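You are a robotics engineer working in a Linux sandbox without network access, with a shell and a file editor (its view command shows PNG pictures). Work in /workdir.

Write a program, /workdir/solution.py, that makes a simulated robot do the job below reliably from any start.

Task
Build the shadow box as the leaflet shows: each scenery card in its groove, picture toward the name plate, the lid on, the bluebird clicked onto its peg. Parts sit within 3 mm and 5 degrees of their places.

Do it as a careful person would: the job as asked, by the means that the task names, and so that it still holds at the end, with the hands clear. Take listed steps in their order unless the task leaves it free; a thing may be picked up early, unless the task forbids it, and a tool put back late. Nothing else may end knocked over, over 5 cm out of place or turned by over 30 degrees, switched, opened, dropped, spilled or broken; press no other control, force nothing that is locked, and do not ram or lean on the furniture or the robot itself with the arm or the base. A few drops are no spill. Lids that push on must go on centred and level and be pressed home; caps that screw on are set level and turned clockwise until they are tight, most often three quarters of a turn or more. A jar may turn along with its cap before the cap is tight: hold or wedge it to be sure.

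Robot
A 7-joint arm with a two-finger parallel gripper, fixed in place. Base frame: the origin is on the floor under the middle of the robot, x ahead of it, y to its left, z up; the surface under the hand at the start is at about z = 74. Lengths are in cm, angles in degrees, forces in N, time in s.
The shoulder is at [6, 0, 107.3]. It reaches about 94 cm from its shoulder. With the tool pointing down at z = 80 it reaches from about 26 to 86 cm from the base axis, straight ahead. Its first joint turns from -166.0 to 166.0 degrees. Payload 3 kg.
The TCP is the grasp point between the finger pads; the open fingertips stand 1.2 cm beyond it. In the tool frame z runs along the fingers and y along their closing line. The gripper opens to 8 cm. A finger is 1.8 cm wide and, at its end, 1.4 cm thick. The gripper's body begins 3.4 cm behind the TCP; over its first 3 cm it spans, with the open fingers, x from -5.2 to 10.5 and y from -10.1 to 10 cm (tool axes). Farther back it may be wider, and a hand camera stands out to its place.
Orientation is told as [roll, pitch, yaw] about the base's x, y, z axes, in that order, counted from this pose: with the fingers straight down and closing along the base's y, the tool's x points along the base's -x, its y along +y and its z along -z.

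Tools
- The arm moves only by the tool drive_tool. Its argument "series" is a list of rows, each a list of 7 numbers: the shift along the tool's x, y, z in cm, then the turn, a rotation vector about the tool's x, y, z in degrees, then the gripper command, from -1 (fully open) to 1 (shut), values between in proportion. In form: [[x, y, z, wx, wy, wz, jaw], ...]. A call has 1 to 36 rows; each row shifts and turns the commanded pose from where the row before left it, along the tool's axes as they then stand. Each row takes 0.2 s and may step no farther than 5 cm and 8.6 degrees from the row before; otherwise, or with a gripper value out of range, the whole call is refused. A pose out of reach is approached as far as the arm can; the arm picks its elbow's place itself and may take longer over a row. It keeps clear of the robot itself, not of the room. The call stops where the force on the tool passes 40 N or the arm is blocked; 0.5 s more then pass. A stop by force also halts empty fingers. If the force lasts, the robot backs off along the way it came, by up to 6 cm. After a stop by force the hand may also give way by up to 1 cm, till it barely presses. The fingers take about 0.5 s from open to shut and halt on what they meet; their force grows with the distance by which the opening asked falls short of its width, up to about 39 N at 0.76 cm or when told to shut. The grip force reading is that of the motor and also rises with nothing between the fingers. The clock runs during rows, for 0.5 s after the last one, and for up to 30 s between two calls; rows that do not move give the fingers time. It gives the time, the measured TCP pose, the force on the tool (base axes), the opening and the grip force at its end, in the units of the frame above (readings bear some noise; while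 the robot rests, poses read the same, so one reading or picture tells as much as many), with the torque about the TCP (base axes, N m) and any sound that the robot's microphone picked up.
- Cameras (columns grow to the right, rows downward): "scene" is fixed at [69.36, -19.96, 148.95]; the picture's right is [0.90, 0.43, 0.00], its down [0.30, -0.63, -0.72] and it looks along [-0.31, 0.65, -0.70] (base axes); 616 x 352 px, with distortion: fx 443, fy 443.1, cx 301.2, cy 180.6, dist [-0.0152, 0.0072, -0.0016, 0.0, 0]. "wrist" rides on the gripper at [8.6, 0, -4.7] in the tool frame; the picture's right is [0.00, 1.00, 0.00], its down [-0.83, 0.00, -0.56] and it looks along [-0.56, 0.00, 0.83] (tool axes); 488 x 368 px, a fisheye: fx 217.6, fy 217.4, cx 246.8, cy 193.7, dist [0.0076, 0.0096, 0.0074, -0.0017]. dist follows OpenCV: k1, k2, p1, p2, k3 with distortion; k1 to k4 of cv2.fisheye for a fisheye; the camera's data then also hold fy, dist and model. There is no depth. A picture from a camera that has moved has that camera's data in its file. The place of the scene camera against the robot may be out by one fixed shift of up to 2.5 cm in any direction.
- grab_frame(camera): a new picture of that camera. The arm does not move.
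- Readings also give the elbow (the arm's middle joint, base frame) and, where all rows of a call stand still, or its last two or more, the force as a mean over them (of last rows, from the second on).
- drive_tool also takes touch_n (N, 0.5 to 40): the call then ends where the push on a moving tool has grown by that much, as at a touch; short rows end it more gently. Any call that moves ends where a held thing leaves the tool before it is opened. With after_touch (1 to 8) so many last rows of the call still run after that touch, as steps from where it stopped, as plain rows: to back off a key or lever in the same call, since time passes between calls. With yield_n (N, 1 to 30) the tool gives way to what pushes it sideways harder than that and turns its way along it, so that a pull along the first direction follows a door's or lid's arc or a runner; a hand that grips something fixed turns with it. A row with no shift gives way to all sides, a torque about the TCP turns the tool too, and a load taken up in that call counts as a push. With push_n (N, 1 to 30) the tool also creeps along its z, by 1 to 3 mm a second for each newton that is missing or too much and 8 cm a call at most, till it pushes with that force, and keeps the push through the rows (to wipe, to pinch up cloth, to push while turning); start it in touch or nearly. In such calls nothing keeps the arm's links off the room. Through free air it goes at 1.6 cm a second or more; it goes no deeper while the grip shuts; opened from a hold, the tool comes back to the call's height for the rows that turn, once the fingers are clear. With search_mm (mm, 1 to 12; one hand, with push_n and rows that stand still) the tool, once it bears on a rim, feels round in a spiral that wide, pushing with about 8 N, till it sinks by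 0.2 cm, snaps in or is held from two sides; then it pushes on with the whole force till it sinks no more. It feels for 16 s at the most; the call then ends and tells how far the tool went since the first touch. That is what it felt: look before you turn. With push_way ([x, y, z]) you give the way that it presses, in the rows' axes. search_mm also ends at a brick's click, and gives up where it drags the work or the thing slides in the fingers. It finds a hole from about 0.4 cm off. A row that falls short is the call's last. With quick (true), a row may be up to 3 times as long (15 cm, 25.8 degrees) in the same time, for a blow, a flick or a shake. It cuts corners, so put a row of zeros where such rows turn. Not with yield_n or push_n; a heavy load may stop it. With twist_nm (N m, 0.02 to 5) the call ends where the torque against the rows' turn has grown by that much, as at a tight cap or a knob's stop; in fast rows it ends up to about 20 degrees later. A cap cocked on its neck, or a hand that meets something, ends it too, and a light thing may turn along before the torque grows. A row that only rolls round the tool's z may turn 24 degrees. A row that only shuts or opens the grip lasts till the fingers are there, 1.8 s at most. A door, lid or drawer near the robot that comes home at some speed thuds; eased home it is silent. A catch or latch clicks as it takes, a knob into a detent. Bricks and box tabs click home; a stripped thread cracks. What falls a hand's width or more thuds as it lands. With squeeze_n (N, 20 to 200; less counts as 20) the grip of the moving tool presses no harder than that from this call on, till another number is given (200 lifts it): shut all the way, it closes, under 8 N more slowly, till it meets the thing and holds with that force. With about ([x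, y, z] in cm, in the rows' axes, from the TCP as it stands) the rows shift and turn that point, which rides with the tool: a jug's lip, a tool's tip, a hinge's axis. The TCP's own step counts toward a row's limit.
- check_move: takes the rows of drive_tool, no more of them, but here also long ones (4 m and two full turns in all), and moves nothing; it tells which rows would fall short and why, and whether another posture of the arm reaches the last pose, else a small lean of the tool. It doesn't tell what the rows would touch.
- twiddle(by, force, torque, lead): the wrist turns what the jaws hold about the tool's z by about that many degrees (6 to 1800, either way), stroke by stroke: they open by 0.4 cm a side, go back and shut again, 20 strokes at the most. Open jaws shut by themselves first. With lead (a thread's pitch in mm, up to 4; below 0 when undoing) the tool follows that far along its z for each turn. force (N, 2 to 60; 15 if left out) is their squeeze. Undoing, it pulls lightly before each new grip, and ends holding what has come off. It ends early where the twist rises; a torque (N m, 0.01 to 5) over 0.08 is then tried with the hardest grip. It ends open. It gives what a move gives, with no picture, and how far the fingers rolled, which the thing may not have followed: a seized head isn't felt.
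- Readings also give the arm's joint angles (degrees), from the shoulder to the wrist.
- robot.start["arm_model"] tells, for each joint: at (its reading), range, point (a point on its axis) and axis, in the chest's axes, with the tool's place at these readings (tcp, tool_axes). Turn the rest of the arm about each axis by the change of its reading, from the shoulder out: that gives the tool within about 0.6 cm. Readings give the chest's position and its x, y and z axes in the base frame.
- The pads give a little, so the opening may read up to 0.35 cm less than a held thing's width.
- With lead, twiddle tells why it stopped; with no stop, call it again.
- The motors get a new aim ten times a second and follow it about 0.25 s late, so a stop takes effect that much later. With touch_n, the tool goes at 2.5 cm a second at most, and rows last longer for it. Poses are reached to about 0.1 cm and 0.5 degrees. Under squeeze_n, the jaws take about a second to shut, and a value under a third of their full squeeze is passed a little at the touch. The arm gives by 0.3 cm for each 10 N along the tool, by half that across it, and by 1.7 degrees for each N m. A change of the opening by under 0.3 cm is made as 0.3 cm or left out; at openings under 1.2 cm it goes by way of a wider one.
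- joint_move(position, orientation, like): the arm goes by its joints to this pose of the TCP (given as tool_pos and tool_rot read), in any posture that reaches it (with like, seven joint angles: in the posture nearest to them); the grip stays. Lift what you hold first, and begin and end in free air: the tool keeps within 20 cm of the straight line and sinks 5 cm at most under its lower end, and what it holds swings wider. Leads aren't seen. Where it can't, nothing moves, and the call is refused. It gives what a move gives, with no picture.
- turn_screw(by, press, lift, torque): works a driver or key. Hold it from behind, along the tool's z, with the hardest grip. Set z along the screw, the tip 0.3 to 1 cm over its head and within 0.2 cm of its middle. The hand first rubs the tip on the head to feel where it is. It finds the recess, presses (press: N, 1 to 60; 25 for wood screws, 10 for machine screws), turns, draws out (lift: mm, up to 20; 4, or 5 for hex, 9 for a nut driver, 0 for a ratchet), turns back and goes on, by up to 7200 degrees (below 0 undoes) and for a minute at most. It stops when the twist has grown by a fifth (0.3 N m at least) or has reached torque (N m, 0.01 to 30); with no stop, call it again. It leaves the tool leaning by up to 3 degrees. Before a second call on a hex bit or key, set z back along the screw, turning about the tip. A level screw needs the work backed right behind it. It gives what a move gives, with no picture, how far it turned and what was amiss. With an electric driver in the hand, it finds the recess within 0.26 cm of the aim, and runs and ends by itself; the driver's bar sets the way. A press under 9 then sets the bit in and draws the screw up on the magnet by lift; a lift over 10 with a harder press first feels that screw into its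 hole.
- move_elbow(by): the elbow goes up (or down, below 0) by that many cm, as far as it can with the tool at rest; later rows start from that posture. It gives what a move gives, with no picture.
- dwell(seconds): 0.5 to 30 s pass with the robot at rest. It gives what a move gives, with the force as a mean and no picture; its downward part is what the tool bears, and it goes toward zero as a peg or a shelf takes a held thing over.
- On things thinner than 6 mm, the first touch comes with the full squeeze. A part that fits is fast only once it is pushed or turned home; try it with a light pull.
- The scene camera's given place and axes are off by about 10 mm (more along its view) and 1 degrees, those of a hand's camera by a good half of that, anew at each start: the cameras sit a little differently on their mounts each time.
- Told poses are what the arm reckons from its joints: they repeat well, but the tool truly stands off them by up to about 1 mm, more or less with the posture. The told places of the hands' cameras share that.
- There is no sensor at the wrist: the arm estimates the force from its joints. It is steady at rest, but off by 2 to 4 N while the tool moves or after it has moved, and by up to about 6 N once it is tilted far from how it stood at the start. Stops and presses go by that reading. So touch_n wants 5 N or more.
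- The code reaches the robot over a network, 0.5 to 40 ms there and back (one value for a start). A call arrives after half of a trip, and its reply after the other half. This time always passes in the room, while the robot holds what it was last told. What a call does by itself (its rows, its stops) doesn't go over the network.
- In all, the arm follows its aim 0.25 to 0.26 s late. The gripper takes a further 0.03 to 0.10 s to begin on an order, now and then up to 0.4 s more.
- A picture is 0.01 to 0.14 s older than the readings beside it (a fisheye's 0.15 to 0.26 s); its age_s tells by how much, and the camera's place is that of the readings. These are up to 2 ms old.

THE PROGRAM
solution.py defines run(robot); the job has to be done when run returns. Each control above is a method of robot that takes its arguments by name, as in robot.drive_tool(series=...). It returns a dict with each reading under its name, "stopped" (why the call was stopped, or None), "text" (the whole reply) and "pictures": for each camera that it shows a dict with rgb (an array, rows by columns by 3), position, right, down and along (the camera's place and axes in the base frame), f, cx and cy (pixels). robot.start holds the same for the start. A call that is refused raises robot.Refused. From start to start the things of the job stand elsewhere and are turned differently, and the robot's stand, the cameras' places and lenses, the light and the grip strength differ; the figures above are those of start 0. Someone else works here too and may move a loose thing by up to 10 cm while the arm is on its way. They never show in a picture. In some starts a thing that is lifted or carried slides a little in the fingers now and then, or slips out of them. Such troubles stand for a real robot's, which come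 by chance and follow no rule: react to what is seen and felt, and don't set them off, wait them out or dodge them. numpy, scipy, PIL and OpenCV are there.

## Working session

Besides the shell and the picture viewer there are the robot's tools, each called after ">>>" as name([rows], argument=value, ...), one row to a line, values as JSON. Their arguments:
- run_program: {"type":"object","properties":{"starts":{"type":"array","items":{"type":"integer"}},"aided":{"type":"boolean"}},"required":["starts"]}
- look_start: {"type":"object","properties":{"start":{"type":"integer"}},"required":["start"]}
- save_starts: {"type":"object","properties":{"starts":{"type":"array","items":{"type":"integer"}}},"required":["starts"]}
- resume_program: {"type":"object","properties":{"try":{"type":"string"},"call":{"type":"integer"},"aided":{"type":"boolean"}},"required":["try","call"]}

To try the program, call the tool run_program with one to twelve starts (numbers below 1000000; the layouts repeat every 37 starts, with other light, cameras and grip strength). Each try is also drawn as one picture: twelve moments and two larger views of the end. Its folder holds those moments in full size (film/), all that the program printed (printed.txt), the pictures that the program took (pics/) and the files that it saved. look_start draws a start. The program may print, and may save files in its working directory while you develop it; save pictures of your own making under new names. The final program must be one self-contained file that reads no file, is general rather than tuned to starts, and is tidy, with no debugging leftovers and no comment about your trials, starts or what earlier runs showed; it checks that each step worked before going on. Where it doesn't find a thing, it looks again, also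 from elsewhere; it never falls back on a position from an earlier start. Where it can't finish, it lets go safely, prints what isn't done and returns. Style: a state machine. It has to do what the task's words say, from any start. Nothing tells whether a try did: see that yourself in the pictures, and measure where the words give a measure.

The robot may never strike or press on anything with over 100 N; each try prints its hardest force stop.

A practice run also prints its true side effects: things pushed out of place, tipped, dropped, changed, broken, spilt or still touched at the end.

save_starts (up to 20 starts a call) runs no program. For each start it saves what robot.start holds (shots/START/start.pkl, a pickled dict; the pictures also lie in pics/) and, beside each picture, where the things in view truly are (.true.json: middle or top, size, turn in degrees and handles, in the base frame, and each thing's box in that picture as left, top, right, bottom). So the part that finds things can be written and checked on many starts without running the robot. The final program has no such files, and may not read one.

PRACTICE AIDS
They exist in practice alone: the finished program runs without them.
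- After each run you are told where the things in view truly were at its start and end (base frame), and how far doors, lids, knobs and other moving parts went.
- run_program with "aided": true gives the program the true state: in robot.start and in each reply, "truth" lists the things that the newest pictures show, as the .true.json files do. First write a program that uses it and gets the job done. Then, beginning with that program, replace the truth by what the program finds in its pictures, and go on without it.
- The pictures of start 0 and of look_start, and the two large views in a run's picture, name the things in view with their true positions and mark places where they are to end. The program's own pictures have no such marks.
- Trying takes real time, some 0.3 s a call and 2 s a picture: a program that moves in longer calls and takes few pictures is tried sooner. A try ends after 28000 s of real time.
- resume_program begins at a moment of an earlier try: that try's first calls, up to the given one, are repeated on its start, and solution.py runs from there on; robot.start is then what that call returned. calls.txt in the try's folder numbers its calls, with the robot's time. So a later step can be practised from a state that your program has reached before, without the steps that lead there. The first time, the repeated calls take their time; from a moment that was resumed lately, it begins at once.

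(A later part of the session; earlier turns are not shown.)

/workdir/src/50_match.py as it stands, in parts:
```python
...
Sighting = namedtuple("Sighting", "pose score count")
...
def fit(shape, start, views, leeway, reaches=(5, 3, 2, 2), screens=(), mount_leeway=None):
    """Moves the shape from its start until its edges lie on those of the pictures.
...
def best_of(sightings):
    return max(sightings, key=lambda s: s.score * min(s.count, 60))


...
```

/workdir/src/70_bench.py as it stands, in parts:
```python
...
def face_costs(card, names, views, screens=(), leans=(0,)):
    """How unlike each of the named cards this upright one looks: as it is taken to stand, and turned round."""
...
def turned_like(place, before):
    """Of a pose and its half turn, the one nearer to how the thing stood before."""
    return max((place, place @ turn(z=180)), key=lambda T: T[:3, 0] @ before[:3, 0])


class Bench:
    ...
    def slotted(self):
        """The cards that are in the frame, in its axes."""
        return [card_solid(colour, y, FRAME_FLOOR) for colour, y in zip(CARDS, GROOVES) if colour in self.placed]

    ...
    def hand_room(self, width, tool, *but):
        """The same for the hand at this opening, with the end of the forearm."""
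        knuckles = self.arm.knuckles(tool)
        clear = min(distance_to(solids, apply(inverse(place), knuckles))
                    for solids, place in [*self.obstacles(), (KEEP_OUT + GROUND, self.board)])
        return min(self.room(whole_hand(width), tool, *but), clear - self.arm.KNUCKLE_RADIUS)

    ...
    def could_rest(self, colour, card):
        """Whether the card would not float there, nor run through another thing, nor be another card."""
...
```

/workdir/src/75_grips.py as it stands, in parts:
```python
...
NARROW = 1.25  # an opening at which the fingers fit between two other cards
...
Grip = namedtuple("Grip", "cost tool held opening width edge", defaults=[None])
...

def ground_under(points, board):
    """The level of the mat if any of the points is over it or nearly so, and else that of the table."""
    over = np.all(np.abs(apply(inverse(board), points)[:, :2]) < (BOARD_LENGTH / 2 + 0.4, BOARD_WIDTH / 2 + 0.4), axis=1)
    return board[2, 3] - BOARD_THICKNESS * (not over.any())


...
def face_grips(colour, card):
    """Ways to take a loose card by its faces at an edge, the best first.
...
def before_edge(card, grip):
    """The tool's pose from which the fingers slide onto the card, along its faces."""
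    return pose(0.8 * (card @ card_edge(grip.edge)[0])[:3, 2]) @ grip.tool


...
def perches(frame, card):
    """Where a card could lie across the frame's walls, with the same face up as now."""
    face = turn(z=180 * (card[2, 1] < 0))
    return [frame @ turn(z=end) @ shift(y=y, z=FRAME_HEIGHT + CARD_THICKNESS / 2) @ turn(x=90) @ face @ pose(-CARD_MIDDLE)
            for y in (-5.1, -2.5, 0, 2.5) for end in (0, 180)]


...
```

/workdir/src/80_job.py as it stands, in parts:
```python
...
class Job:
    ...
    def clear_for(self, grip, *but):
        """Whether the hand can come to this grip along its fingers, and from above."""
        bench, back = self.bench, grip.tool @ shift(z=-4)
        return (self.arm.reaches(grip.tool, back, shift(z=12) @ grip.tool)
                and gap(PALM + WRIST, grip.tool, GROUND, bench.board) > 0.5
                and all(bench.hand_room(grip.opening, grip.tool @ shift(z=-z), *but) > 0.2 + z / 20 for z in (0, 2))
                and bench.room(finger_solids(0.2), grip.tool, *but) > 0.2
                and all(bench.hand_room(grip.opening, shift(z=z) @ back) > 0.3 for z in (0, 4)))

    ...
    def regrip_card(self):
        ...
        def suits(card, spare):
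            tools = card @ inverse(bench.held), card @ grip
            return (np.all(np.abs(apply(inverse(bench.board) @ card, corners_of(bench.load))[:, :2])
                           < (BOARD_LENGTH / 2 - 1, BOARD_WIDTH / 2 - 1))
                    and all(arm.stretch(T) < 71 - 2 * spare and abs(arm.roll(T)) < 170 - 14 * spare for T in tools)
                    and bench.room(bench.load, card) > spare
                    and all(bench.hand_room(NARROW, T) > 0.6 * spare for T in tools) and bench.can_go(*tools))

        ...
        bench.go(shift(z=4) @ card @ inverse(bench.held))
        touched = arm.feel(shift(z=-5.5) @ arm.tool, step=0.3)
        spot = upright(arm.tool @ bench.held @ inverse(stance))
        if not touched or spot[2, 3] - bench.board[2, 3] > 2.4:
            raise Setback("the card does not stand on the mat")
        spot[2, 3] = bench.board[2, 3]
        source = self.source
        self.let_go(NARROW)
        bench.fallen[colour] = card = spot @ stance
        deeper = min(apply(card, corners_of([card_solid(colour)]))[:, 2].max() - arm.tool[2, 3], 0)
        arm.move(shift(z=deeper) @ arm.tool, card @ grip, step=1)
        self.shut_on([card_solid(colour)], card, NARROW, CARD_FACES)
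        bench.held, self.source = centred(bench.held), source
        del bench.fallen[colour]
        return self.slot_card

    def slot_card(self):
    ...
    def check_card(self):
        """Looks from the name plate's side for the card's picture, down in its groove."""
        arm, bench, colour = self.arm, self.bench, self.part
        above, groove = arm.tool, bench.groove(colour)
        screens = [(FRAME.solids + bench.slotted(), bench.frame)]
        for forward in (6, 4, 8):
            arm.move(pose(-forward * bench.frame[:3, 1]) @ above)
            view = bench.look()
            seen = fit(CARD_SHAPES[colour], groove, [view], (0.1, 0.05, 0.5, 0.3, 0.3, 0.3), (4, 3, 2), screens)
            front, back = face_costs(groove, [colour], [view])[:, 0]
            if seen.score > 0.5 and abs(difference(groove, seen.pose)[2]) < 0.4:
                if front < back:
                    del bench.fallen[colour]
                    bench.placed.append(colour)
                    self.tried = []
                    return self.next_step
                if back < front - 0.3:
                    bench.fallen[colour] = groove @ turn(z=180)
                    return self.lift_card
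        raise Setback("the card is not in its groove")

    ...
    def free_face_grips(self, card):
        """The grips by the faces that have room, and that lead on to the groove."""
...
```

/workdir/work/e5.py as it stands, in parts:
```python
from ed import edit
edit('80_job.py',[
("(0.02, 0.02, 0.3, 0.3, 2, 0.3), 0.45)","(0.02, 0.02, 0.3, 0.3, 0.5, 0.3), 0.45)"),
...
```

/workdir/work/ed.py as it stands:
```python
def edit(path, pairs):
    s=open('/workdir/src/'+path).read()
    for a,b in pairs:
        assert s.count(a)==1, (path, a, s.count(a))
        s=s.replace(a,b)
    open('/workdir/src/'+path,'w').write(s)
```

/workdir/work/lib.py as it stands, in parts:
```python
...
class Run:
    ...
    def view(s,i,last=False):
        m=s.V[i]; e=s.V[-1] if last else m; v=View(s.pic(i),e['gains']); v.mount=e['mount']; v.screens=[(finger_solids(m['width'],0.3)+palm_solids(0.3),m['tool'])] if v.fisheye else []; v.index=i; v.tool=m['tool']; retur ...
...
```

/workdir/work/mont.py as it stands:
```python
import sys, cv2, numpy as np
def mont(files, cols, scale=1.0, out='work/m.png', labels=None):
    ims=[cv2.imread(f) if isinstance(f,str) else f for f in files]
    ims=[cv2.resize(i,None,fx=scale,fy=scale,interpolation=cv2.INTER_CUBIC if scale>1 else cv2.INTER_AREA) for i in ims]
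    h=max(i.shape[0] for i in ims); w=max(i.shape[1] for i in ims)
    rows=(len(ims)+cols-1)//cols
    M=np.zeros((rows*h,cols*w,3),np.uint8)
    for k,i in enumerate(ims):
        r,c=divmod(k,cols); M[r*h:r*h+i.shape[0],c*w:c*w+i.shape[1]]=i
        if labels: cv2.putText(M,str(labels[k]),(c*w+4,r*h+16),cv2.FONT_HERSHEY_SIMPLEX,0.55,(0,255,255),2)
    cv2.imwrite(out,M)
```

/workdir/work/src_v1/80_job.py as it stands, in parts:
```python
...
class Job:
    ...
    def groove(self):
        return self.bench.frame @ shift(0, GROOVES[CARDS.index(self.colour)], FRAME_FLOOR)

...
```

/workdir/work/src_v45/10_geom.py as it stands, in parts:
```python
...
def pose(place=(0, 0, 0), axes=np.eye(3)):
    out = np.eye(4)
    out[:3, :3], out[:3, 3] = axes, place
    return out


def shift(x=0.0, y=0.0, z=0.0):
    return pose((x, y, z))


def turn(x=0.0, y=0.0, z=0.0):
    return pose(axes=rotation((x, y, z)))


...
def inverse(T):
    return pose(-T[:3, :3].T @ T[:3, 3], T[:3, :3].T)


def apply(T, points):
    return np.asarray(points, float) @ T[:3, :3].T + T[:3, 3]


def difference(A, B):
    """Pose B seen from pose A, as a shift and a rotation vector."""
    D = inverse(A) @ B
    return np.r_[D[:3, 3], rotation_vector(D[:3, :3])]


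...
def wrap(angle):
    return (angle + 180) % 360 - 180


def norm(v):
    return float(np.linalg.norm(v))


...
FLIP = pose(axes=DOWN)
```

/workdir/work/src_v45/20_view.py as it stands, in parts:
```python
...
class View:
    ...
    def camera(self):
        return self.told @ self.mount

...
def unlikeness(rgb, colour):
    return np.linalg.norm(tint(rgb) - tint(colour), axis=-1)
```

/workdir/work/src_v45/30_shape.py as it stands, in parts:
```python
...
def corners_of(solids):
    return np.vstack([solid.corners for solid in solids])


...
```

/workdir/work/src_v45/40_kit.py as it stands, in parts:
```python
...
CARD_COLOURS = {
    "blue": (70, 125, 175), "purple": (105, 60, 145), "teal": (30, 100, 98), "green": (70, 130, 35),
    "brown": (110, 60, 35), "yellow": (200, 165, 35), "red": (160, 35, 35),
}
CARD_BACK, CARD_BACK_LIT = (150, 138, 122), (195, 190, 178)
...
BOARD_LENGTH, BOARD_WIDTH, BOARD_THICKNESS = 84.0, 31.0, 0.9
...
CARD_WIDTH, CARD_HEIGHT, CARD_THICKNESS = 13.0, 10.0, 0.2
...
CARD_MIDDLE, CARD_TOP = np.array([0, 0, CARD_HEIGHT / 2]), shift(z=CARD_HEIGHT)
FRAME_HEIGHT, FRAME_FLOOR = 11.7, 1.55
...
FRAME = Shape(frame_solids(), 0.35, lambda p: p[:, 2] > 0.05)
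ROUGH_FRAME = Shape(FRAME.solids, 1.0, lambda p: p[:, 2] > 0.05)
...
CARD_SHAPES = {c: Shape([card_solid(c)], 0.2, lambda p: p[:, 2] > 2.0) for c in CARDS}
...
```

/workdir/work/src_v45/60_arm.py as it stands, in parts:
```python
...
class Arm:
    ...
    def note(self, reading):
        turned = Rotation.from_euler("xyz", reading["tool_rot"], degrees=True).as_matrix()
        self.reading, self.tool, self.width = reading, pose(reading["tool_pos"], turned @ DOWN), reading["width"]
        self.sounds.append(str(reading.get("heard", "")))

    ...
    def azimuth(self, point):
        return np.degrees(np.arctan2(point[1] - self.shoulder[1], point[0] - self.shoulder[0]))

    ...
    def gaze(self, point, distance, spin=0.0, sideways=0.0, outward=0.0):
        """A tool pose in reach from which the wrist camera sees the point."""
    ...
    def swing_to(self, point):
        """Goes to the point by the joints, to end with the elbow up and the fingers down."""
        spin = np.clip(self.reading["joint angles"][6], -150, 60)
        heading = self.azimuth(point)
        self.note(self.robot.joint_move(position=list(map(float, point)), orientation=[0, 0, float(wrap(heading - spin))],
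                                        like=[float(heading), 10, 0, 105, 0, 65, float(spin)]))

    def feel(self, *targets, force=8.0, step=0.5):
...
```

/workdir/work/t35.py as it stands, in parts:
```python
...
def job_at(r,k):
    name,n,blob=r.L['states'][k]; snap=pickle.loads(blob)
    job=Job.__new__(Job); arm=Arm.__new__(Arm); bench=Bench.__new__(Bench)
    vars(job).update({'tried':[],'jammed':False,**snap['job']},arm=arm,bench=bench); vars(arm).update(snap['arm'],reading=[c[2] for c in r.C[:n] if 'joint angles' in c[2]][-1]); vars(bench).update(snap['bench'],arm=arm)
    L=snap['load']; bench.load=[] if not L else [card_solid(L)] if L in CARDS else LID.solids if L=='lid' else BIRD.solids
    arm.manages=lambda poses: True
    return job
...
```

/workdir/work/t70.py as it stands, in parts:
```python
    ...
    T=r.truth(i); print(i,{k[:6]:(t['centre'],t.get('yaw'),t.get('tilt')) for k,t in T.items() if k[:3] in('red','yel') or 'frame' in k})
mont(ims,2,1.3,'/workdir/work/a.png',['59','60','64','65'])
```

```bash
cd /workdir; cat > /tmp/e1.py <<'EOF'
import sys,re; sys.path.insert(0,'/workdir/work')
from ed import edit
edit('80_job.py',[
('> 0.2 + z / 20 for z in (0, 2))','> 0.2 for z in (0, 2))'),
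('''            seen = fit(CARD_SHAPES[colour], groove, [view], (0.1, 0.05, 0.5, 0.3, 0.3, 0.3), (4, 3, 2), screens)
            front, back = face_costs(groove, [colour], [view])[:, 0]
            if seen.score > 0.5 and abs(difference(groove, seen.pose)[2]) < 0.4:
                if front < back:
''','''            front, back = face_costs(groove, [colour], [view])[:, 0]
            card = groove @ turn(z=180 * (back < front))
            seen = fit(CARD_SHAPES[colour], card, [view], (0.1, 0.05, 0.5, 0.3, 0.3, 0.3), (4, 3, 2), screens)
            if seen.score > 0.5 and abs(difference(card, seen.pose)[2]) < 0.4:
                if front < back:
'''),
('''                    bench.fallen[colour] = groove @ turn(z=180)
''','''                    bench.fallen[colour] = card
'''),
])
EOF
cd work; cat > /tmp/a.py <<'EOF'
import sys; sys.path.insert(0,'/workdir/work')
from t35 import *
r=Run('047_start0'); job=job_at(r,13); arm,bench=job.arm,job.bench; card=bench.fallen['teal']
g=[g for g in face_grips('teal',card) if g.opening==NARROW][0]
print([[round(bench.hand_room(g.opening,T@shift(z=-z),'teal'),2) for z in (0,2,4)] for T in (g.tool,before_edge(card,g))], len(list(islice(job.free_face_grips(card),3))))
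r=Run('047_start2')
for i in (28,29,30):
    v=r.view(i); b=job_at(r,14).bench; groove=b.groove('teal'); fb=face_costs(groove,['teal'],[v])[:,0]
    print(fb,fit(CARD_SHAPES['teal'],groove@turn(z=180),[v],(0.1, 0.05, 0.5, 0.3, 0.3, 0.3), (4, 3, 2),[(FRAME.solids + b.slotted(), b.frame)]).score)
EOF
python3 /tmp/a.py; python3 /tmp/e1.py; python3 /tmp/a.py | head -1
```

```text
[[np.float64(0.27), np.float64(0.27), np.float64(2.2)], [np.float64(0.27), np.float64(1.0), np.float64(3.0)]] 0
[0.7  0.07] 0.7796982360181672
[0. 0.] 0.8872180451127819
[0.7  0.08] 0.7925336002378334
[[np.float64(0.27), np.float64(0.27), np.float64(2.2)], [np.float64(0.27), np.float64(1.0), np.float64(3.0)]] 3
```

```bash
cd /workdir; work/build.sh final; awk 'length>120 {print FILENAME":"FNR": "$0}' src/*.py; cat > work/unused.py <<'EOF'
import ast,re,collections
s=open('/workdir/solution.py').read(); t=ast.parse(s)
names=set()
for n in ast.walk(t):
    if isinstance(n,(ast.FunctionDef,ast.ClassDef)): names.add(n.name)
    if isinstance(n,ast.Name) and isinstance(n.ctx,ast.Store) and n.id.isupper(): names.add(n.id)
    if isinstance(n,ast.alias): names.add(n.asname or n.name)
    if isinstance(n,ast.Attribute) and isinstance(n.ctx,ast.Store): names.add(n.attr)
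print('once:',[n for n in names if len(re.findall(r'\b'+re.escape(n)+r'\b',s))<2])
for f in ast.walk(t):
    if isinstance(f,ast.FunctionDef):
        st={n.id for n in ast.walk(f) if isinstance(n,ast.Name) and isinstance(n.ctx,ast.Store)}|{a.arg for a in f.args.args}
        ld={n.id for n in ast.walk(f) if isinstance(n,ast.Name) and isinstance(n.ctx,ast.Load)}
        if st-ld-{'_','self'}: print(f.name,st-ld-{'_','self'})
EOF
python3 work/unused.py; sed -n 1,32p src/10_geom.py
```

```text
2274 solution.py
src/40_kit.py:55:     "green": [[(-5.5, 1.3), (-5.5, 3.1), (-2.0, 2.8), (1.0, 1.9), (1.0, 1.3)], [(1.0, 1.3), (1.0, 1.9), (5.5, 2.5), (5.5, 1.3)]],
src/50_match.py:302:                 coloured = np.clip(5 * (unlikeness(face, CARD_BACK_LIT) - unlikeness(face, CARD_COLOURS[colour])), -1, 1)
src/60_arm.py:164:         self.note(self.robot.joint_move(position=list(map(float, point)), orientation=[0, 0, float(wrap(heading - spin))],
src/70_bench.py:200:                 for view in self.look_from_any(self.arm.gaze(point, distance, spin, *tilt) for distance in (27, 32, 37))]
src/70_bench.py:225:         starts = [before, *(slot for slot in slots if norm((slot[:3, 3] - spots[0])[:2]) < 8 and self.could_rest(colour, slot))]
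src/70_bench.py:228:         return max([Sighting(before, 0.0, 0), *(s for s in seen if self.could_rest(colour, s.pose))], key=lambda s: s.score)
src/70_bench.py:261:         plain, *others = (fit(ROUGH_FRAME, start @ shift(y=y), views, leeway, (6, 4, 2), screens) for y in (0, -2.4, 2.4))
src/75_grips.py:51:     over = np.all(np.abs(apply(inverse(board), points)[:, :2]) < (BOARD_LENGTH / 2 + 0.4, BOARD_WIDTH / 2 + 0.4), axis=1)
src/75_grips.py:91:                     @ shift(0, side * width / 2, -depth / 2) @ turn(y=lean) @ shift(z=1.2 - depth / 2) @ turn(z=spin) @ FLIP)
src/75_grips.py:94:                 grips.append(Grip(cost + max(tilt - 45, 0) / 20 + (opening == NARROW) / 2, tool, held, opening, width, angle))
src/75_grips.py:139:     return [frame @ turn(z=end) @ shift(y=y, z=FRAME_HEIGHT + CARD_THICKNESS / 2) @ turn(x=90) @ face @ pose(-CARD_MIDDLE)
src/80_job.py:99:         seen = best_of(fit(shape, shift(z=-slide) @ self.arm.tool @ self.bench.held, [view], leeway, (10, 7, 5, 3, 2, 2))
src/80_job.py:359:                 bench.waiting[colour] = turned_like(shift(x + along, y), inverse(bench.board) @ bench.fallen.pop(colour))
once: []
from collections import Counter, namedtuple
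from contextlib import suppress
from functools import lru_cache
from itertools import islice, product

import cv2
import numpy as np
from scipy.optimize import least_squares, linear_sum_assignment
from scipy.spatial.transform import Rotation

# ---------------------------------------------------------------- geometry (cm, degrees)

UP = np.array([0.0, 0.0, 1.0])
DOWN = np.diag([-1.0, 1.0, -1.0])  # the tool's axes at roll = pitch = yaw = 0


def rotation(vector):
    return Rotation.from_rotvec(np.asarray(vector, float), degrees=True).as_matrix()


def rotation_vector(matrix):
    return Rotation.from_matrix(matrix).as_rotvec(degrees=True)


def pose(place=(0, 0, 0), axes=np.eye(3)):
    out = np.eye(4)
    out[:3, :3], out[:3, 3] = axes, place
    return out


def shift(x=0.0, y=0.0, z=0.0):
    return pose((x, y, z))
```

```bash
cd /workdir; ls src; head -c 600 src/10_geom.py; echo ...; awk 'length>120' src/*.py | wc -l; grep -n "card = groove @ turn\|> 0.2 for z in (0, 2)" src/80_job.py; cat work/ed.py; head -12 solution.py
```

```text
10_geom.py
20_view.py
30_shape.py
40_kit.py
50_match.py
60_arm.py
70_bench.py
75_grips.py
80_job.py
from collections import Counter, namedtuple
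from contextlib import suppress
from functools import lru_cache
from itertools import islice, product

import cv2
import numpy as np
from scipy.optimize import least_squares, linear_sum_assignment
from scipy.spatial.transform import Rotation

# ---------------------------------------------------------------- geometry (cm, degrees)

UP = np.array([0.0, 0.0, 1.0])
DOWN = np.diag([-1.0, 1.0, -1.0])  # the tool's axes at roll = pitch = yaw = 0


def rotation(vector):
    return Rotation.from_rotvec(np.asarray(vector, float), degrees=True).as_matrix()


d...
13
110:                and all(bench.hand_room(grip.opening, grip.tool @ shift(z=-z), *but) > 0.2 for z in (0, 2))
331:            card = groove @ turn(z=180 * (back < front))
def edit(path, pairs):
    s=open('/workdir/src/'+path).read()
    for a,b in pairs:
        assert s.count(a)==1, (path, a, s.count(a))
        s=s.replace(a,b)
    open('/workdir/src/'+path,'w').write(s)
from collections import Counter, namedtuple
from contextlib import suppress
from functools import lru_cache
from itertools import islice, product

import cv2
import numpy as np
from scipy.optimize import least_squares, linear_sum_assignment
from scipy.spatial.transform import Rotation

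# ---------------------------------------------------------------- geometry (cm, degrees)
```

```bash
cd /workdir; cat > /tmp/e2.py <<'EOF'
import sys,re; sys.path.insert(0,'/workdir/work')
from ed import edit
edit('10_geom.py',[('from collections import Counter, namedtuple\n','''"""Builds the shadow box: seven scenery cards into their grooves, the lid on top, the bluebird onto its peg.

Things are found by fitting models of the kit to pictures from the wrist camera. The class Job at the end of
this file is the state machine; Arm moves the tool, and Bench keeps what is known of the things on the table.
"""

from collections import Counter, namedtuple
''')])
edit('40_kit.py',[('(1.0, 1.9), (1.0, 1.3)], [(1.0, 1.3), (1.0, 1.9), (5.5, 2.5)','(1.0, 1.9), (1.0, 1.3)],\n              [(1.0, 1.3), (1.0, 1.9), (5.5, 2.5)')])
edit('50_match.py',[('''                coloured = np.clip(5 * (unlikeness(face, CARD_BACK_LIT) - unlikeness(face, CARD_COLOURS[colour])), -1, 1)
''','''                to_back, to_front = unlikeness(face, [CARD_BACK_LIT, CARD_COLOURS[colour]])
                coloured = np.clip(5 * (to_back - to_front), -1, 1)
''')])
edit('60_arm.py',[('''        spin = np.clip(self.reading["joint angles"][6], -150, 60)
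        heading = self.azimuth(point)
        self.note(self.robot.joint_move(position=list(map(float, point)), orientation=[0, 0, float(wrap(heading - spin))],
                                        like=[float(heading), 10, 0, 105, 0, 65, float(spin)]))
''','''        heading, spin = float(self.azimuth(point)), float(np.clip(self.reading["joint angles"][6], -150, 60))
        self.note(self.robot.joint_move(position=point.tolist(), orientation=[0, 0, float(wrap(heading - spin))],
                                        like=[heading, 10, 0, 105, 0, 65, spin]))
''')])
edit('70_bench.py',[
('self.arm.gaze(point, distance, spin, *tilt) for distance in (27, 32, 37))]','self.arm.gaze(point, far, spin, *tilt) for far in (27, 32, 37))]'),
('''        starts = [before, *(slot for slot in slots if norm((slot[:3, 3] - spots[0])[:2]) < 8 and self.could_rest(colour, slot))]
''','''        starts = [before, *(T for T in slots if norm((T[:3, 3] - spots[0])[:2]) < 8 and self.could_rest(colour, T))]
'''),
('''        return max([Sighting(before, 0.0, 0), *(s for s in seen if self.could_rest(colour, s.pose))], key=lambda s: s.score)
''','''        return max((s for s in seen if self.could_rest(colour, s.pose)), key=lambda s: s.score,
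                   default=Sighting(before, 0.0, 0))
'''),
('''        plain, *others = (fit(ROUGH_FRAME, start @ shift(y=y), views, leeway, (6, 4, 2), screens) for y in (0, -2.4, 2.4))
''','''        plain, *others = (fit(ROUGH_FRAME, start @ shift(y=y), views, leeway, (6, 4, 2), screens)
                          for y in (0, -2.4, 2.4))
'''),
])
edit('75_grips.py',[
('''    over = np.all(np.abs(apply(inverse(board), points)[:, :2]) < (BOARD_LENGTH / 2 + 0.4, BOARD_WIDTH / 2 + 0.4), axis=1)
    return board[2, 3] - BOARD_THICKNESS * (not over.any())
''','''    return board[2, 3] - BOARD_THICKNESS * (beyond_mat(points, board).min() > 0.4)
'''),
('''def ground_under(points, board):''','''def beyond_mat(points, board):
    """How far each of the points is outside the mat's edges."""
    return np.max(np.abs(apply(inverse(board), points)[:, :2]) - (BOARD_LENGTH / 2, BOARD_WIDTH / 2), axis=1)


def ground_under(points, board):'''),
('''                    @ shift(0, side * width / 2, -depth / 2) @ turn(y=lean) @ shift(z=1.2 - depth / 2) @ turn(z=spin) @ FLIP)
''','''                    @ shift(0, side * width / 2, -depth / 2) @ turn(y=lean) @ shift(z=1.2 - depth / 2)
                    @ turn(z=spin) @ FLIP)
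'''),
('''                grips.append(Grip(cost + max(tilt - 45, 0) / 20 + (opening == NARROW) / 2, tool, held, opening, width, angle))
''','''                strain = max(tilt - 45, 0) / 20 + (opening == NARROW) / 2
                grips.append(Grip(cost + strain, tool, held, opening, width, angle))
'''),
('''    face = turn(z=180 * (card[2, 1] < 0))
    return [frame @ turn(z=end) @ shift(y=y, z=FRAME_HEIGHT + CARD_THICKNESS / 2) @ turn(x=90) @ face @ pose(-CARD_MIDDLE)
''','''    lying = turn(x=90) @ turn(z=180 * (card[2, 1] < 0)) @ pose(-CARD_MIDDLE)
    return [frame @ turn(z=end) @ shift(y=y, z=FRAME_HEIGHT + CARD_THICKNESS / 2) @ lying
'''),
])
edit('80_job.py',[
('''        seen = best_of(fit(shape, shift(z=-slide) @ self.arm.tool @ self.bench.held, [view], leeway, (10, 7, 5, 3, 2, 2))
                       for slide in (0, 0.6, 1.2, 1.8, 2.4))
''','''        starts = [shift(z=-slide) @ self.arm.tool @ self.bench.held for slide in (0, 0.6, 1.2, 1.8, 2.4)]
        seen = best_of(fit(shape, start, [view], leeway, (10, 7, 5, 3, 2, 2)) for start in starts)
'''),
('''                bench.waiting[colour] = turned_like(shift(x + along, y), inverse(bench.board) @ bench.fallen.pop(colour))
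''','''                del bench.fallen[colour]
                bench.waiting[colour] = turned_like(shift(x + along, y), inverse(bench.board) @ card)
'''),
('''            return (np.all(np.abs(apply(inverse(bench.board) @ card, corners_of(bench.load))[:, :2])
                           < (BOARD_LENGTH / 2 - 1, BOARD_WIDTH / 2 - 1))
''','''            return (beyond_mat(apply(card, corners_of(bench.load)), bench.board).max() < -1
'''),
])
EOF
python3 /tmp/e2.py; work/build.sh final; awk 'length>120' src/*.py | wc -l; python3 work/unused.py; cp -r src work/src_v48; sed -n '/def slot_card/,/def check_card/p' src/80_job.py | tail -32
```

```text
2289 solution.py
0
once: []
            return bench.groove(colour) @ card @ inverse(bench.held)

        def height():
            return (arm.tool @ bench.held)[2, 3] - bench.groove(colour)[2, 3]

        if not is_plain(bench.held):
            return self.regrip_card
        view = bench.look_from(tool_for(depth + 3) @ shift(x=-4))
        bench.track_frame(view)
        view.screens = []
        seen = (fit_knocked_card if self.knocked else fit_held_card)(view, arm.tool @ bench.held, colour)
        if seen.score > 0.5:
            bench.held = inverse(arm.tool) @ seen.pose
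        if self.jammed or not is_plain(bench.held):
            return self.regrip_card
        arm.move(tool_for(depth + 1.5, -0.3, 8), step=2)
        bench.track_frame(bench.look())
        tip, middle = (bench.held @ corner)[:3, 3], apply(bench.held, CARD_MIDDLE)
        end = max(CARD_HEIGHT - 0.6 - inverse(bench.held)[2, 3], 0.1)  # the fingers are wider further up
        stuck = (arm.feel(*(arm.slid(tool_for(depth + z, -0.3, 8), tip) for z in (1.2, -0.9)), force=10, step=0.25)
                 or arm.feel(tool_for(depth - 0.9, 0.1, 8), tool_for(depth - 1.3, 0.2), force=10, step=0.25)
                 or arm.feel(*(arm.slid(tool_for(z), middle) for z in (depth - 1.8, end)), force=10))
        if stuck and height() > end + 2.3:
            self.jammed = True
            arm.rise(depth + 2 - height())
            raise Setback("the card does not go into its groove")
        self.let_go(NARROW)
        bench.fallen[colour] = bench.groove(colour)
        arm.rise(8)
        return self.check_card

    def check_card(self):
```

>>> run_program(starts=[2050,2053,2054,2055,2056,2057,2059,2060,2061,2062,2064,2065])

```text
start 2050: the program ran to its end; ended at 419 s after 247 calls; force stops 0; side effects: none; picture: runs/048_start2050/film.png
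truly, at the start (base frame, cm): shadow box frame middle [40.0, 38.7, 80.7], turned -47.0 degrees; blue scenery card middle [23.7, 70.7, 79.9], turned -47.0 degrees; purple scenery card middle [24.4, 49.4, 79.9], turned -47.0 degrees; teal scenery card middle [13.5, 61.1, 79.9], turned -47.0 degrees; green scenery card middle [34.6, 58.9, 79.9], turned -47.0 degrees; brown scenery card middle [19.1, 44.5, 79.9], turned -47.0 degrees; yellow scenery card middle [18.6, 65.9, 79.9], turned -47.0 degrees; red scenery card middle [29.3, 54.0, 79.9], turned -47.0 degrees; shadow box lid middle [51.6, 20.4, 77.1], turned 124.0 degrees; wooden bluebird middle [57.5, 7.8, 75.9], turned 58.0 degrees; shadow box project board middle [39.5, 38.3, 75.2], turned -47.0 degrees
truly, at the end (base frame, cm): shadow box frame middle [40.0, 38.7, 80.7], turned -47.0 degrees; blue scenery card middle [45.9, 44.2, 81.5], turned -47.0 degrees; purple scenery card middle [44.1, 42.6, 81.5], turned -47.0 degrees; teal scenery card middle [42.3, 41.0, 81.5], turned -47.0 degrees; green scenery card middle [40.6, 39.4, 81.5], turned -47.0 degrees; brown scenery card middle [38.9, 37.7, 81.5], turned -47.0 degrees; yellow scenery card middle [37.1, 36.0, 81.5], turned -47.0 degrees; red scenery card middle [35.4, 34.5, 81.5], turned -47.0 degrees; shadow box lid middle [40.7, 39.4, 88.0], turned 133.0 degrees; wooden bluebird middle [40.7, 39.4, 91.1], turned -46.0 degrees; shadow box project board middle [39.5, 38.3, 75.2], turned -47.0 degrees; shadow box leaflet middle [55.5, 67.3, 87.3], turned -44.0 degrees
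The shadow box is built.

start 2053: the program ran to its end; ended at 474 s after 251 calls; force stops 0; side effects: none; picture: runs/048_start2053/film.png
truly, at the start (base frame, cm): shadow box frame middle [37.0, 40.5, 80.7], turned 134.0 degrees; blue scenery card middle [22.0, 70.9, 79.9], turned -45.0 degrees; purple scenery card middle [23.4, 49.7, 79.9], turned -45.0 degrees; teal scenery card middle [12.1, 61.0, 79.9], turned -45.0 degrees; green scenery card middle [33.3, 59.6, 79.9], turned -45.0 degrees; brown scenery card middle [18.3, 44.7, 79.9], turned -45.0 degrees; yellow scenery card middle [17.0, 66.0, 79.9], turned -45.0 degrees; red scenery card middle [28.2, 54.5, 79.9], turned -45.0 degrees; shadow box lid middle [48.3, 14.2, 77.1], turned 38.0 degrees; wooden bluebird middle [35.9, 21.3, 75.8], turned 3.0 degrees; shadow box project board middle [38.9, 39.1, 75.2], turned -45.0 degrees
truly, at the end (base frame, cm): shadow box frame middle [37.0, 40.2, 80.7], turned 135.0 degrees; blue scenery card middle [31.3, 34.6, 81.5], turned 135.0 degrees; purple scenery card middle [33.0, 36.2, 81.5], turned 135.0 degrees; teal scenery card middle [34.6, 37.9, 81.5], turned 134.0 degrees; green scenery card middle [36.4, 39.6, 81.5], turned 135.0 degrees; brown scenery card middle [38.0, 41.3, 81.5], turned 135.0 degrees; yellow scenery card middle [39.7, 43.0, 81.5], turned 135.0 degrees; red scenery card middle [41.4, 44.7, 81.5], turned 135.0 degrees; shadow box lid middle [36.4, 39.5, 88.0], turned -45.0 degrees; wooden bluebird middle [36.4, 39.5, 91.1], turned 134.0 degrees; shadow box project board middle [38.9, 39.1, 75.2], turned -45.0 degrees; shadow box leaflet middle [58.3, 60.0, 87.3], turned -41.0 degrees
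The shadow box is built.

start 2054: the program ran to its end; ended at 406 s after 246 calls; force stops 0; side effects: none; picture: runs/048_start2054/film.png
truly, at the start (base frame, cm): shadow box frame middle [42.7, 36.0, 80.7], turned -44.0 degrees; blue scenery card middle [24.7, 67.0, 79.9], turned -44.0 degrees; purple scenery card middle [26.5, 45.8, 79.9], turned -44.0 degrees; teal scenery card middle [15.0, 56.9, 79.9], turned -44.0 degrees; green scenery card middle [36.2, 55.9, 79.9], turned -44.0 degrees; brown scenery card middle [21.6, 40.7, 79.9], turned -44.0 degrees; yellow scenery card middle [19.8, 61.9, 79.9], turned -44.0 degrees; red scenery card middle [31.2, 50.7, 79.9], turned -44.0 degrees; shadow box lid middle [48.1, 16.7, 77.1], turned 136.0 degrees; wooden bluebird middle [65.3, 12.9, 75.9], turned -108.0 degrees; shadow box project board middle [42.3, 35.5, 75.2], turned -44.0 degrees; shadow box leaflet middle [67.5, 57.6, 87.3], turned -57.0 degrees
truly, at the end (base frame, cm): shadow box frame middle [42.7, 36.1, 80.7], turned -44.0 degrees; blue scenery card middle [48.4, 41.9, 81.5], turned -44.0 degrees; purple scenery card middle [46.7, 40.2, 81.5], turned -43.0 degrees; teal scenery card middle [45.0, 38.5, 81.5], turned -44.0 degrees; green scenery card middle [43.3, 36.7, 81.5], turned -43.0 degrees; brown scenery card middle [41.7, 34.9, 81.5], turned -44.0 degrees; yellow scenery card middle [40.1, 33.2, 81.5], turned -43.0 degrees; red scenery card middle [38.4, 31.5, 81.5], turned -44.0 degrees; shadow box lid middle [43.4, 36.7, 88.0], turned 137.0 degrees; wooden bluebird middle [43.4, 36.7, 91.1], turned -44.0 degrees; shadow box project board middle [42.3, 35.5, 75.2], turned -44.0 degrees; shadow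 box leaflet middle [67.5, 57.6, 87.3], turned -57.0 degrees
The shadow box is built.

start 2055: the program ran to its end; ended at 412 s after 247 calls; force stops 0; side effects: none; picture: runs/048_start2055/film.png
truly, at the start (base frame, cm): shadow box frame middle [43.3, 42.4, 80.7], turned -45.0 degrees; blue scenery card middle [25.9, 73.8, 79.9], turned -45.0 degrees; purple scenery card middle [27.3, 52.6, 79.9], turned -45.0 degrees; teal scenery card middle [16.0, 63.9, 79.9], turned -45.0 degrees; green scenery card middle [37.2, 62.5, 79.9], turned -45.0 degrees; brown scenery card middle [22.3, 47.5, 79.9], turned -45.0 degrees; yellow scenery card middle [20.9, 68.8, 79.9], turned -45.0 degrees; red scenery card middle [32.1, 57.4, 79.9], turned -45.0 degrees; shadow box lid middle [61.5, 31.9, 77.1], turned 156.0 degrees; wooden bluebird middle [56.4, 8.0, 75.8], turned -50.0 degrees
truly, at the end (base frame, cm): shadow box frame middle [43.3, 42.3, 80.7], turned -45.0 degrees; blue scenery card middle [49.0, 48.1, 81.5], turned -45.0 degrees; purple scenery card middle [47.3, 46.4, 81.5], turned -45.0 degrees; teal scenery card middle [45.6, 44.7, 81.5], turned -45.0 degrees; green scenery card middle [43.9, 43.0, 81.5], turned -44.0 degrees; brown scenery card middle [42.4, 41.2, 81.5], turned -45.0 degrees; yellow scenery card middle [40.6, 39.6, 81.5], turned -45.0 degrees; red scenery card middle [38.9, 38.0, 81.5], turned -45.0 degrees; shadow box lid middle [44.0, 43.1, 88.0], turned 135.0 degrees; wooden bluebird middle [44.0, 43.1, 91.1], turned -45.0 degrees; shadow box project board middle [42.9, 42.0, 75.2], turned -45.0 degrees; shadow box leaflet middle [69.9, 61.8, 87.3], turned -50.0 degrees
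The shadow box is built.

start 2056: the program ran to its end; ended at 556 s after 302 calls; force stops 0; side effects: none; picture: runs/048_start2056/film.png
truly, at the start (base frame, cm): shadow box frame middle [38.8, 51.0, 80.7], turned 138.0 degrees; blue scenery card middle [23.5, 80.9, 79.9], turned -44.0 degrees; purple scenery card middle [25.4, 59.7, 79.9], turned -44.0 degrees; teal scenery card middle [13.8, 70.7, 79.9], turned -44.0 degrees; green scenery card middle [35.1, 69.8, 79.9], turned -44.0 degrees; brown scenery card middle [20.5, 54.5, 79.9], turned -43.0 degrees; yellow scenery card middle [18.7, 75.8, 79.9], turned -44.0 degrees; red scenery card middle [30.1, 64.6, 79.9], turned -44.0 degrees; shadow box lid middle [58.0, 30.0, 77.1], turned 113.0 degrees; wooden bluebird middle [66.6, 17.5, 75.9], turned 23.0 degrees
truly, at the end (base frame, cm): shadow box frame middle [38.8, 51.1, 80.7], turned 139.0 degrees; blue scenery card middle [33.4, 45.0, 81.5], turned 139.0 degrees; purple scenery card middle [35.0, 46.8, 81.5], turned 139.0 degrees; teal scenery card middle [36.6, 48.6, 81.5], turned 139.0 degrees; green scenery card middle [38.2, 50.3, 81.5], turned 139.0 degrees; brown scenery card middle [39.7, 52.2, 81.5], turned 139.0 degrees; yellow scenery card middle [41.3, 54.0, 81.5], turned 139.0 degrees; red scenery card middle [42.9, 55.8, 81.5], turned 139.0 degrees; shadow box lid middle [38.2, 50.4, 88.0], turned 139.0 degrees; wooden bluebird middle [38.2, 50.4, 91.1], turned 139.0 degrees; shadow box project board middle [41.3, 49.5, 75.2], turned -44.0 degrees; shadow box leaflet middle [55.1, 79.3, 87.3], turned -39.0 degrees
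bird: stopped in row 25: the held thing left the tool; the commanded pose is now the measured one
The shadow box is built.

start 2057: the program ran to its end; ended at 470 s after 274 calls; force stops 0; side effects: none; picture: runs/048_start2057/film.png
truly, at the start (base frame, cm): shadow box frame middle [48.3, 43.1, 80.7], turned -46.0 degrees; blue scenery card middle [31.3, 74.6, 79.9], turned -46.0 degrees; purple scenery card middle [32.5, 53.4, 79.9], turned -46.0 degrees; teal scenery card middle [21.3, 64.9, 79.9], turned -46.0 degrees; green scenery card middle [42.5, 63.2, 79.9], turned -46.0 degrees; brown scenery card middle [27.4, 48.4, 79.9], turned -46.0 degrees; yellow scenery card middle [26.3, 69.8, 79.9], turned -46.0 degrees; red scenery card middle [37.3, 58.2, 79.9], turned -46.0 degrees; shadow box lid middle [64.0, 29.0, 77.1], turned -46.0 degrees; wooden bluebird middle [53.4, 19.5, 75.9], turned 45.0 degrees; shadow box project board middle [47.9, 42.7, 75.2], turned -46.0 degrees
truly, at the end (base frame, cm): shadow box frame middle [48.1, 42.9, 80.7], turned -46.0 degrees; blue scenery card middle [53.9, 48.6, 81.5], turned -46.0 degrees; purple scenery card middle [52.2, 46.9, 81.5], turned -46.0 degrees; teal scenery card middle [50.4, 45.2, 81.5], turned -46.0 degrees; green scenery card middle [48.7, 43.6, 81.5], turned -46.0 degrees; brown scenery card middle [47.0, 41.9, 81.5], turned -46.0 degrees; yellow scenery card middle [45.2, 40.3, 81.5], turned -46.0 degrees; red scenery card middle [43.5, 38.6, 81.5], turned -46.0 degrees; shadow box lid middle [48.8, 43.4, 88.0], turned -46.0 degrees; wooden bluebird middle [48.8, 43.4, 91.1], turned -46.0 degrees; shadow box project board middle [47.9, 42.6, 75.2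], turned -46.0 degrees; shadow box leaflet middle [62.6, 74.4, 87.3], turned -50.0 degrees
bird: stopped in row 5: the held thing left the tool; the commanded pose is now the measured one
The shadow box is built.

start 2059: the program ran to its end; ended at 432 s after 255 calls; force stops 0; side effects: none; picture: runs/048_start2059/film.png
truly, at the start (base frame, cm): shadow box frame middle [37.8, 46.4, 80.7], turned -47.0 degrees; blue scenery card middle [21.6, 78.4, 79.9], turned -47.0 degrees; purple scenery card middle [22.2, 57.2, 79.9], turned -47.0 degrees; teal scenery card middle [11.3, 68.9, 79.9], turned -47.0 degrees; green scenery card middle [32.5, 66.7, 79.9], turned -47.0 degrees; brown scenery card middle [16.9, 52.3, 79.9], turned -47.0 degrees; yellow scenery card middle [16.5, 73.7, 79.9], turned -47.0 degrees; red scenery card middle [27.2, 61.8, 79.9], turned -47.0 degrees; shadow box lid middle [53.0, 31.9, 77.1], turned -47.0 degrees; wooden bluebird middle [41.7, 22.3, 75.9], turned 160.0 degrees; shadow box project board middle [37.3, 46.0, 75.2], turned -47.0 degrees
truly, at the end (base frame, cm): shadow box frame middle [37.7, 46.3, 80.7], turned -47.0 degrees; blue scenery card middle [43.6, 51.8, 81.5], turned -47.0 degrees; purple scenery card middle [41.8, 50.2, 81.5], turned -47.0 degrees; teal scenery card middle [40.0, 48.6, 81.5], turned -47.0 degrees; green scenery card middle [38.3, 46.9, 81.5], turned -47.0 degrees; brown scenery card middle [36.5, 45.3, 81.5], turned -47.0 degrees; yellow scenery card middle [34.7, 43.7, 81.5], turned -47.0 degrees; red scenery card middle [33.0, 42.0, 81.5], turned -47.0 degrees; shadow box lid middle [38.3, 46.9, 88.0], turned -47.0 degrees; wooden bluebird middle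 [38.3, 46.9, 91.1], turned -47.0 degrees; shadow box project board middle [37.3, 46.0, 75.2], turned -47.0 degrees; shadow box leaflet middle [60.1, 70.1, 87.3], turned -50.0 degrees
The shadow box is built.

start 2060: the program ran to its end; ended at 500 s after 303 calls; force stops 0; side effects: none; picture: runs/048_start2060/film.png
truly, at the start (base frame, cm): shadow box frame middle [35.9, 29.2, 80.7], turned -57.0 degrees; blue scenery card middle [21.9, 67.3, 79.9], turned -42.0 degrees; purple scenery card middle [24.4, 46.2, 79.9], turned -42.0 degrees; teal scenery card middle [12.5, 56.9, 79.9], turned -42.0 degrees; green scenery card middle [33.8, 56.6, 79.9], turned -42.0 degrees; brown scenery card middle [19.7, 40.9, 79.9], turned -42.0 degrees; yellow scenery card middle [17.2, 62.1, 79.9], turned -42.0 degrees; red scenery card middle [29.0, 51.3, 79.9], turned -42.0 degrees; shadow box lid middle [57.5, 23.9, 77.1], turned -42.0 degrees; wooden bluebird middle [52.8, 6.5, 75.9], turned -176.0 degrees; shadow box project board middle [40.6, 36.4, 75.2], turned -42.0 degrees; shadow box leaflet middle [65.3, 58.8, 87.3], turned -43.0 degrees
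truly, at the end (base frame, cm): shadow box frame middle [35.9, 29.2, 80.7], turned -57.0 degrees; blue scenery card middle [42.7, 33.5, 81.5], turned -57.0 degrees; purple scenery card middle [40.7, 32.3, 81.5], turned -57.0 degrees; teal scenery card middle [38.7, 31.0, 81.5], turned -57.0 degrees; green scenery card middle [36.7, 29.7, 81.5], turned -57.0 degrees; brown scenery card middle [34.7, 28.4, 81.5], turned -57.0 degrees; yellow scenery card middle [32.6, 27.1, 81.5], turned -57.0 degrees; red scenery card middle [30.7, 25.8, 81.5], turned -57.0 degrees; shadow box lid middle [36.7, 29.6, 88.0], turned -57.0 degrees; wooden bluebird middle [36.7, 29.6, 91.1], turned -57.0 degrees; shadow box project board middle [40.6, 36.5, 75.2], turned -42.0 degrees
bird: a pose is out of reach
The shadow box is built.

start 2061: the program ran to its end; ended at 434 s after 255 calls; force stops 0; side effects: none; picture: runs/048_start2061/film.png
truly, at the start (base frame, cm): shadow box frame middle [28.1, 50.7, 80.7], turned -44.0 degrees; blue scenery card middle [10.2, 81.8, 79.9], turned -44.0 degrees; purple scenery card middle [11.9, 60.6, 79.9], turned -44.0 degrees; teal scenery card middle [0.4, 71.8, 79.9], turned -44.0 degrees; green scenery card middle [21.7, 70.7, 79.9], turned -44.0 degrees; brown scenery card middle [6.9, 55.5, 79.9], turned -44.0 degrees; yellow scenery card middle [5.3, 76.8, 79.9], turned -44.0 degrees; red scenery card middle [16.7, 65.5, 79.9], turned -44.0 degrees; shadow box lid middle [44.1, 37.1, 77.1], turned -44.0 degrees; wooden bluebird middle [54.4, 32.6, 75.9], turned -128.0 degrees; shadow box project board middle [27.7, 50.3, 75.2], turned -44.0 degrees
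truly, at the end (base frame, cm): shadow box frame middle [28.1, 50.8, 80.7], turned -44.0 degrees; blue scenery card middle [33.7, 56.6, 81.5], turned -44.0 degrees; purple scenery card middle [32.0, 54.9, 81.5], turned -44.0 degrees; teal scenery card middle [30.4, 53.1, 81.5], turned -44.0 degrees; green scenery card middle [28.8, 51.4, 81.5], turned -44.0 degrees; brown scenery card middle [27.0, 49.8, 81.5], turned -44.0 degrees; yellow scenery card middle [25.4, 47.9, 81.5], turned -44.0 degrees; red scenery card middle [23.7, 46.3, 81.5], turned -44.0 degrees; shadow box lid middle [28.7, 51.5, 88.0], turned -44.0 degrees; wooden bluebird middle [28.7, 51.5, 91.1], turned -44.0 degrees; shadow box project board middle [27.7, 50.3, 75.2], turned -44.0 degrees; shadow box leaflet middle [48.7, 74.8, 87.3], turned -34.0 degrees
The shadow box is built.

start 2062: the program ran to its end; ended at 465 s after 273 calls; force stops 0; side effects: none; picture: runs/048_start2062/film.png
truly, at the start (base frame, cm): shadow box frame middle [41.3, 50.5, 80.7], turned -45.0 degrees; blue scenery card middle [23.6, 81.8, 79.9], turned -45.0 degrees; purple scenery card middle [25.2, 60.6, 79.9], turned -45.0 degrees; teal scenery card middle [13.8, 71.8, 79.9], turned -45.0 degrees; green scenery card middle [35.0, 70.5, 79.9], turned -45.0 degrees; brown scenery card middle [20.2, 55.5, 79.9], turned -44.0 degrees; yellow scenery card middle [18.7, 76.8, 79.9], turned -45.0 degrees; red scenery card middle [30.0, 65.4, 79.9], turned -45.0 degrees; shadow box lid middle [62.2, 38.7, 77.1], turned -122.0 degrees; wooden bluebird middle [46.7, 28.7, 75.9], turned 151.0 degrees; shadow box project board middle [40.9, 50.1, 75.2], turned -45.0 degrees
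truly, at the end (base frame, cm): shadow box frame middle [41.3, 50.5, 80.7], turned -44.0 degrees; blue scenery card middle [46.9, 56.4, 81.5], turned -44.0 degrees; purple scenery card middle [45.2, 54.6, 81.5], turned -44.0 degrees; teal scenery card middle [43.6, 52.9, 81.5], turned -44.0 degrees; green scenery card middle [41.9, 51.2, 81.5], turned -44.0 degrees; brown scenery card middle [40.2, 49.4, 81.5], turned -44.0 degrees; yellow scenery card middle [38.5, 47.8, 81.5], turned -44.0 degrees; red scenery card middle [36.9, 46.1, 81.5], turned -44.0 degrees; shadow box lid middle [41.9, 51.1, 88.0], turned 135.0 degrees; wooden bluebird middle [41.9, 51.1, 91.1], turned -45.0 degrees; shadow box project board middle [40.9, 50.1, 75.2], turned -45.0 degrees; shadow box leaflet middle [52.9, 81.0, 87.3], turned -47.0 degrees
The shadow box is built.

start 2064: the program ran to its end; ended at 785 s after 432 calls; force stops 0; side effects: none; picture: runs/048_start2064/film.png
truly, at the start (base frame, cm): shadow box frame middle [52.6, 44.1, 80.7], turned 143.0 degrees; blue scenery card middle [38.8, 76.7, 79.9], turned -44.0 degrees; purple scenery card middle [40.4, 55.5, 79.9], turned -44.0 degrees; teal scenery card middle [29.0, 66.7, 79.9], turned -44.0 degrees; green scenery card middle [50.2, 65.5, 79.9], turned -44.0 degrees; brown scenery card middle [35.4, 50.4, 79.9], turned -44.0 degrees; yellow scenery card middle [33.9, 71.7, 79.9], turned -44.0 degrees; red scenery card middle [45.2, 60.4, 79.9], turned -44.0 degrees; shadow box lid middle [72.5, 31.8, 77.1], turned -44.0 degrees; wooden bluebird middle [68.1, 11.2, 75.5], turned -41.0 degrees
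truly, at the end (base frame, cm): shadow box frame middle [52.5, 44.2, 80.7], turned 143.0 degrees; blue scenery card middle [63.3, 26.5, 76.1], turned -44.0 degrees; purple scenery card middle [49.1, 39.6, 81.5], turned 143.0 degrees; teal scenery card middle [50.6, 41.5, 81.5], turned 143.0 degrees; green scenery card middle [52.0, 43.4, 81.5], turned 143.0 degrees; brown scenery card middle [53.4, 45.3, 81.5], turned 143.0 degrees; yellow scenery card middle [54.9, 47.2, 81.5], turned 143.0 degrees; red scenery card middle [56.3, 49.1, 81.5], turned 143.0 degrees; shadow box lid middle [72.5, 31.8, 77.1], turned -44.0 degrees; wooden bluebird middle [68.0, 11.1, 75.5], turned -40.0 degrees; shadow box project board middle [56.1, 45.1, 75.2], turned -44.0 degrees
blue: stopped in row 4: the held thing left the tool; the commanded pose is now the measured one
purple: stopped in row 24: the held thing left the tool; the commanded pose is now the measured one
purple: the card is not in sight
purple: the card is not in sight
blue: there is no way to take the card
blue: there is no way to take the card
blue: there is no way to take the card
blue: there is no way to take the card
blue: there is no way to take the card
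blue: there is no way to take the card
blue: there is no way to take the card
Not done: blue, lid, bird

start 2065: the program ran to its end; ended at 566 s after 333 calls; force stops 0; side effects: none; picture: runs/048_start2065/film.png
truly, at the start (base frame, cm): shadow box frame middle [45.3, 41.6, 80.7], turned -45.0 degrees; blue scenery card middle [28.0, 73.0, 79.9], turned -45.0 degrees; purple scenery card middle [29.4, 51.8, 79.9], turned -45.0 degrees; teal scenery card middle [18.1, 63.1, 79.9], turned -45.0 degrees; green scenery card middle [39.3, 61.7, 79.9], turned -45.0 degrees; brown scenery card middle [24.3, 46.7, 79.9], turned -45.0 degrees; yellow scenery card middle [23.1, 68.1, 79.9], turned -45.0 degrees; red scenery card middle [34.2, 56.6, 79.9], turned -45.0 degrees; shadow box lid middle [59.2, 28.1, 77.1], turned 130.0 degrees; wooden bluebird middle [44.0, 18.4, 75.4], turned 129.0 degrees; shadow box project board middle [44.9, 41.1, 75.2], turned -45.0 degrees
truly, at the end (base frame, cm): shadow box frame middle [45.4, 41.6, 80.7], turned -45.0 degrees; blue scenery card middle [51.1, 47.3, 81.5], turned -45.0 degrees; purple scenery card middle [49.3, 45.6, 81.5], turned -45.0 degrees; teal scenery card middle [47.6, 43.9, 81.5], turned -45.0 degrees; green scenery card middle [46.0, 42.2, 81.5], turned -45.0 degrees; brown scenery card middle [44.3, 40.6, 81.5], turned -45.0 degrees; yellow scenery card middle [42.6, 38.9, 81.5], turned -45.0 degrees; red scenery card middle [40.9, 37.1, 81.5], turned -45.0 degrees; shadow box lid middle [46.1, 42.2, 88.0], turned 135.0 degrees; wooden bluebird middle [55.0, 35.0, 75.9], turned -24.0 degrees; shadow box project board middle [44.9, 41.1, 75.2], turned -45.0 degrees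; shadow box leaflet middle [71.2, 56.9, 87.3], turned -39.0 degrees
bird: stopped in row 23: the held thing left the tool; the commanded pose is now the measured one
bird: the bird is out of reach
bird: the bird is out of reach
bird: the bird is out of reach
bird: the bird is out of reach
bird: the bird is out of reach
bird: the bird is out of reach
bird: the bird is out of reach
Not done: bird
```

```bash
cd /workdir; cp solution.py work/final_v48.py; ls runs/048_start2064/pics | tail -3; ls runs/048_start2065/pics | tail -3; ls runs/048_start2064/film; cat > /tmp/a.py <<'EOF'
import sys,glob,cv2; sys.path.insert(0,'/workdir/work')
from mont import mont
f=lambda s,k: cv2.imread(sorted(glob.glob(f'/workdir/runs/048_start{s}/pics/*wrist.png'))[k])
mont([f(2064,-3),f(2064,-2),f(2065,-2),f(2065,-1)],2,1.2,'/workdir/work/a.png',['2064','2064','2065','2065'])
EOF
python3 /tmp/a.py
```

```text
475_wrist.png
478_wrist.json
478_wrist.png
374_wrist.png
376_wrist.json
376_wrist.png
00_0s.png
01_31s.png
02_74s.png
03_98s.png
04_128s.png
05_169s.png
06_247s.png
07_313s.png
08_388s.png
09_481s.png
10_670s.png
11_785s.png
```

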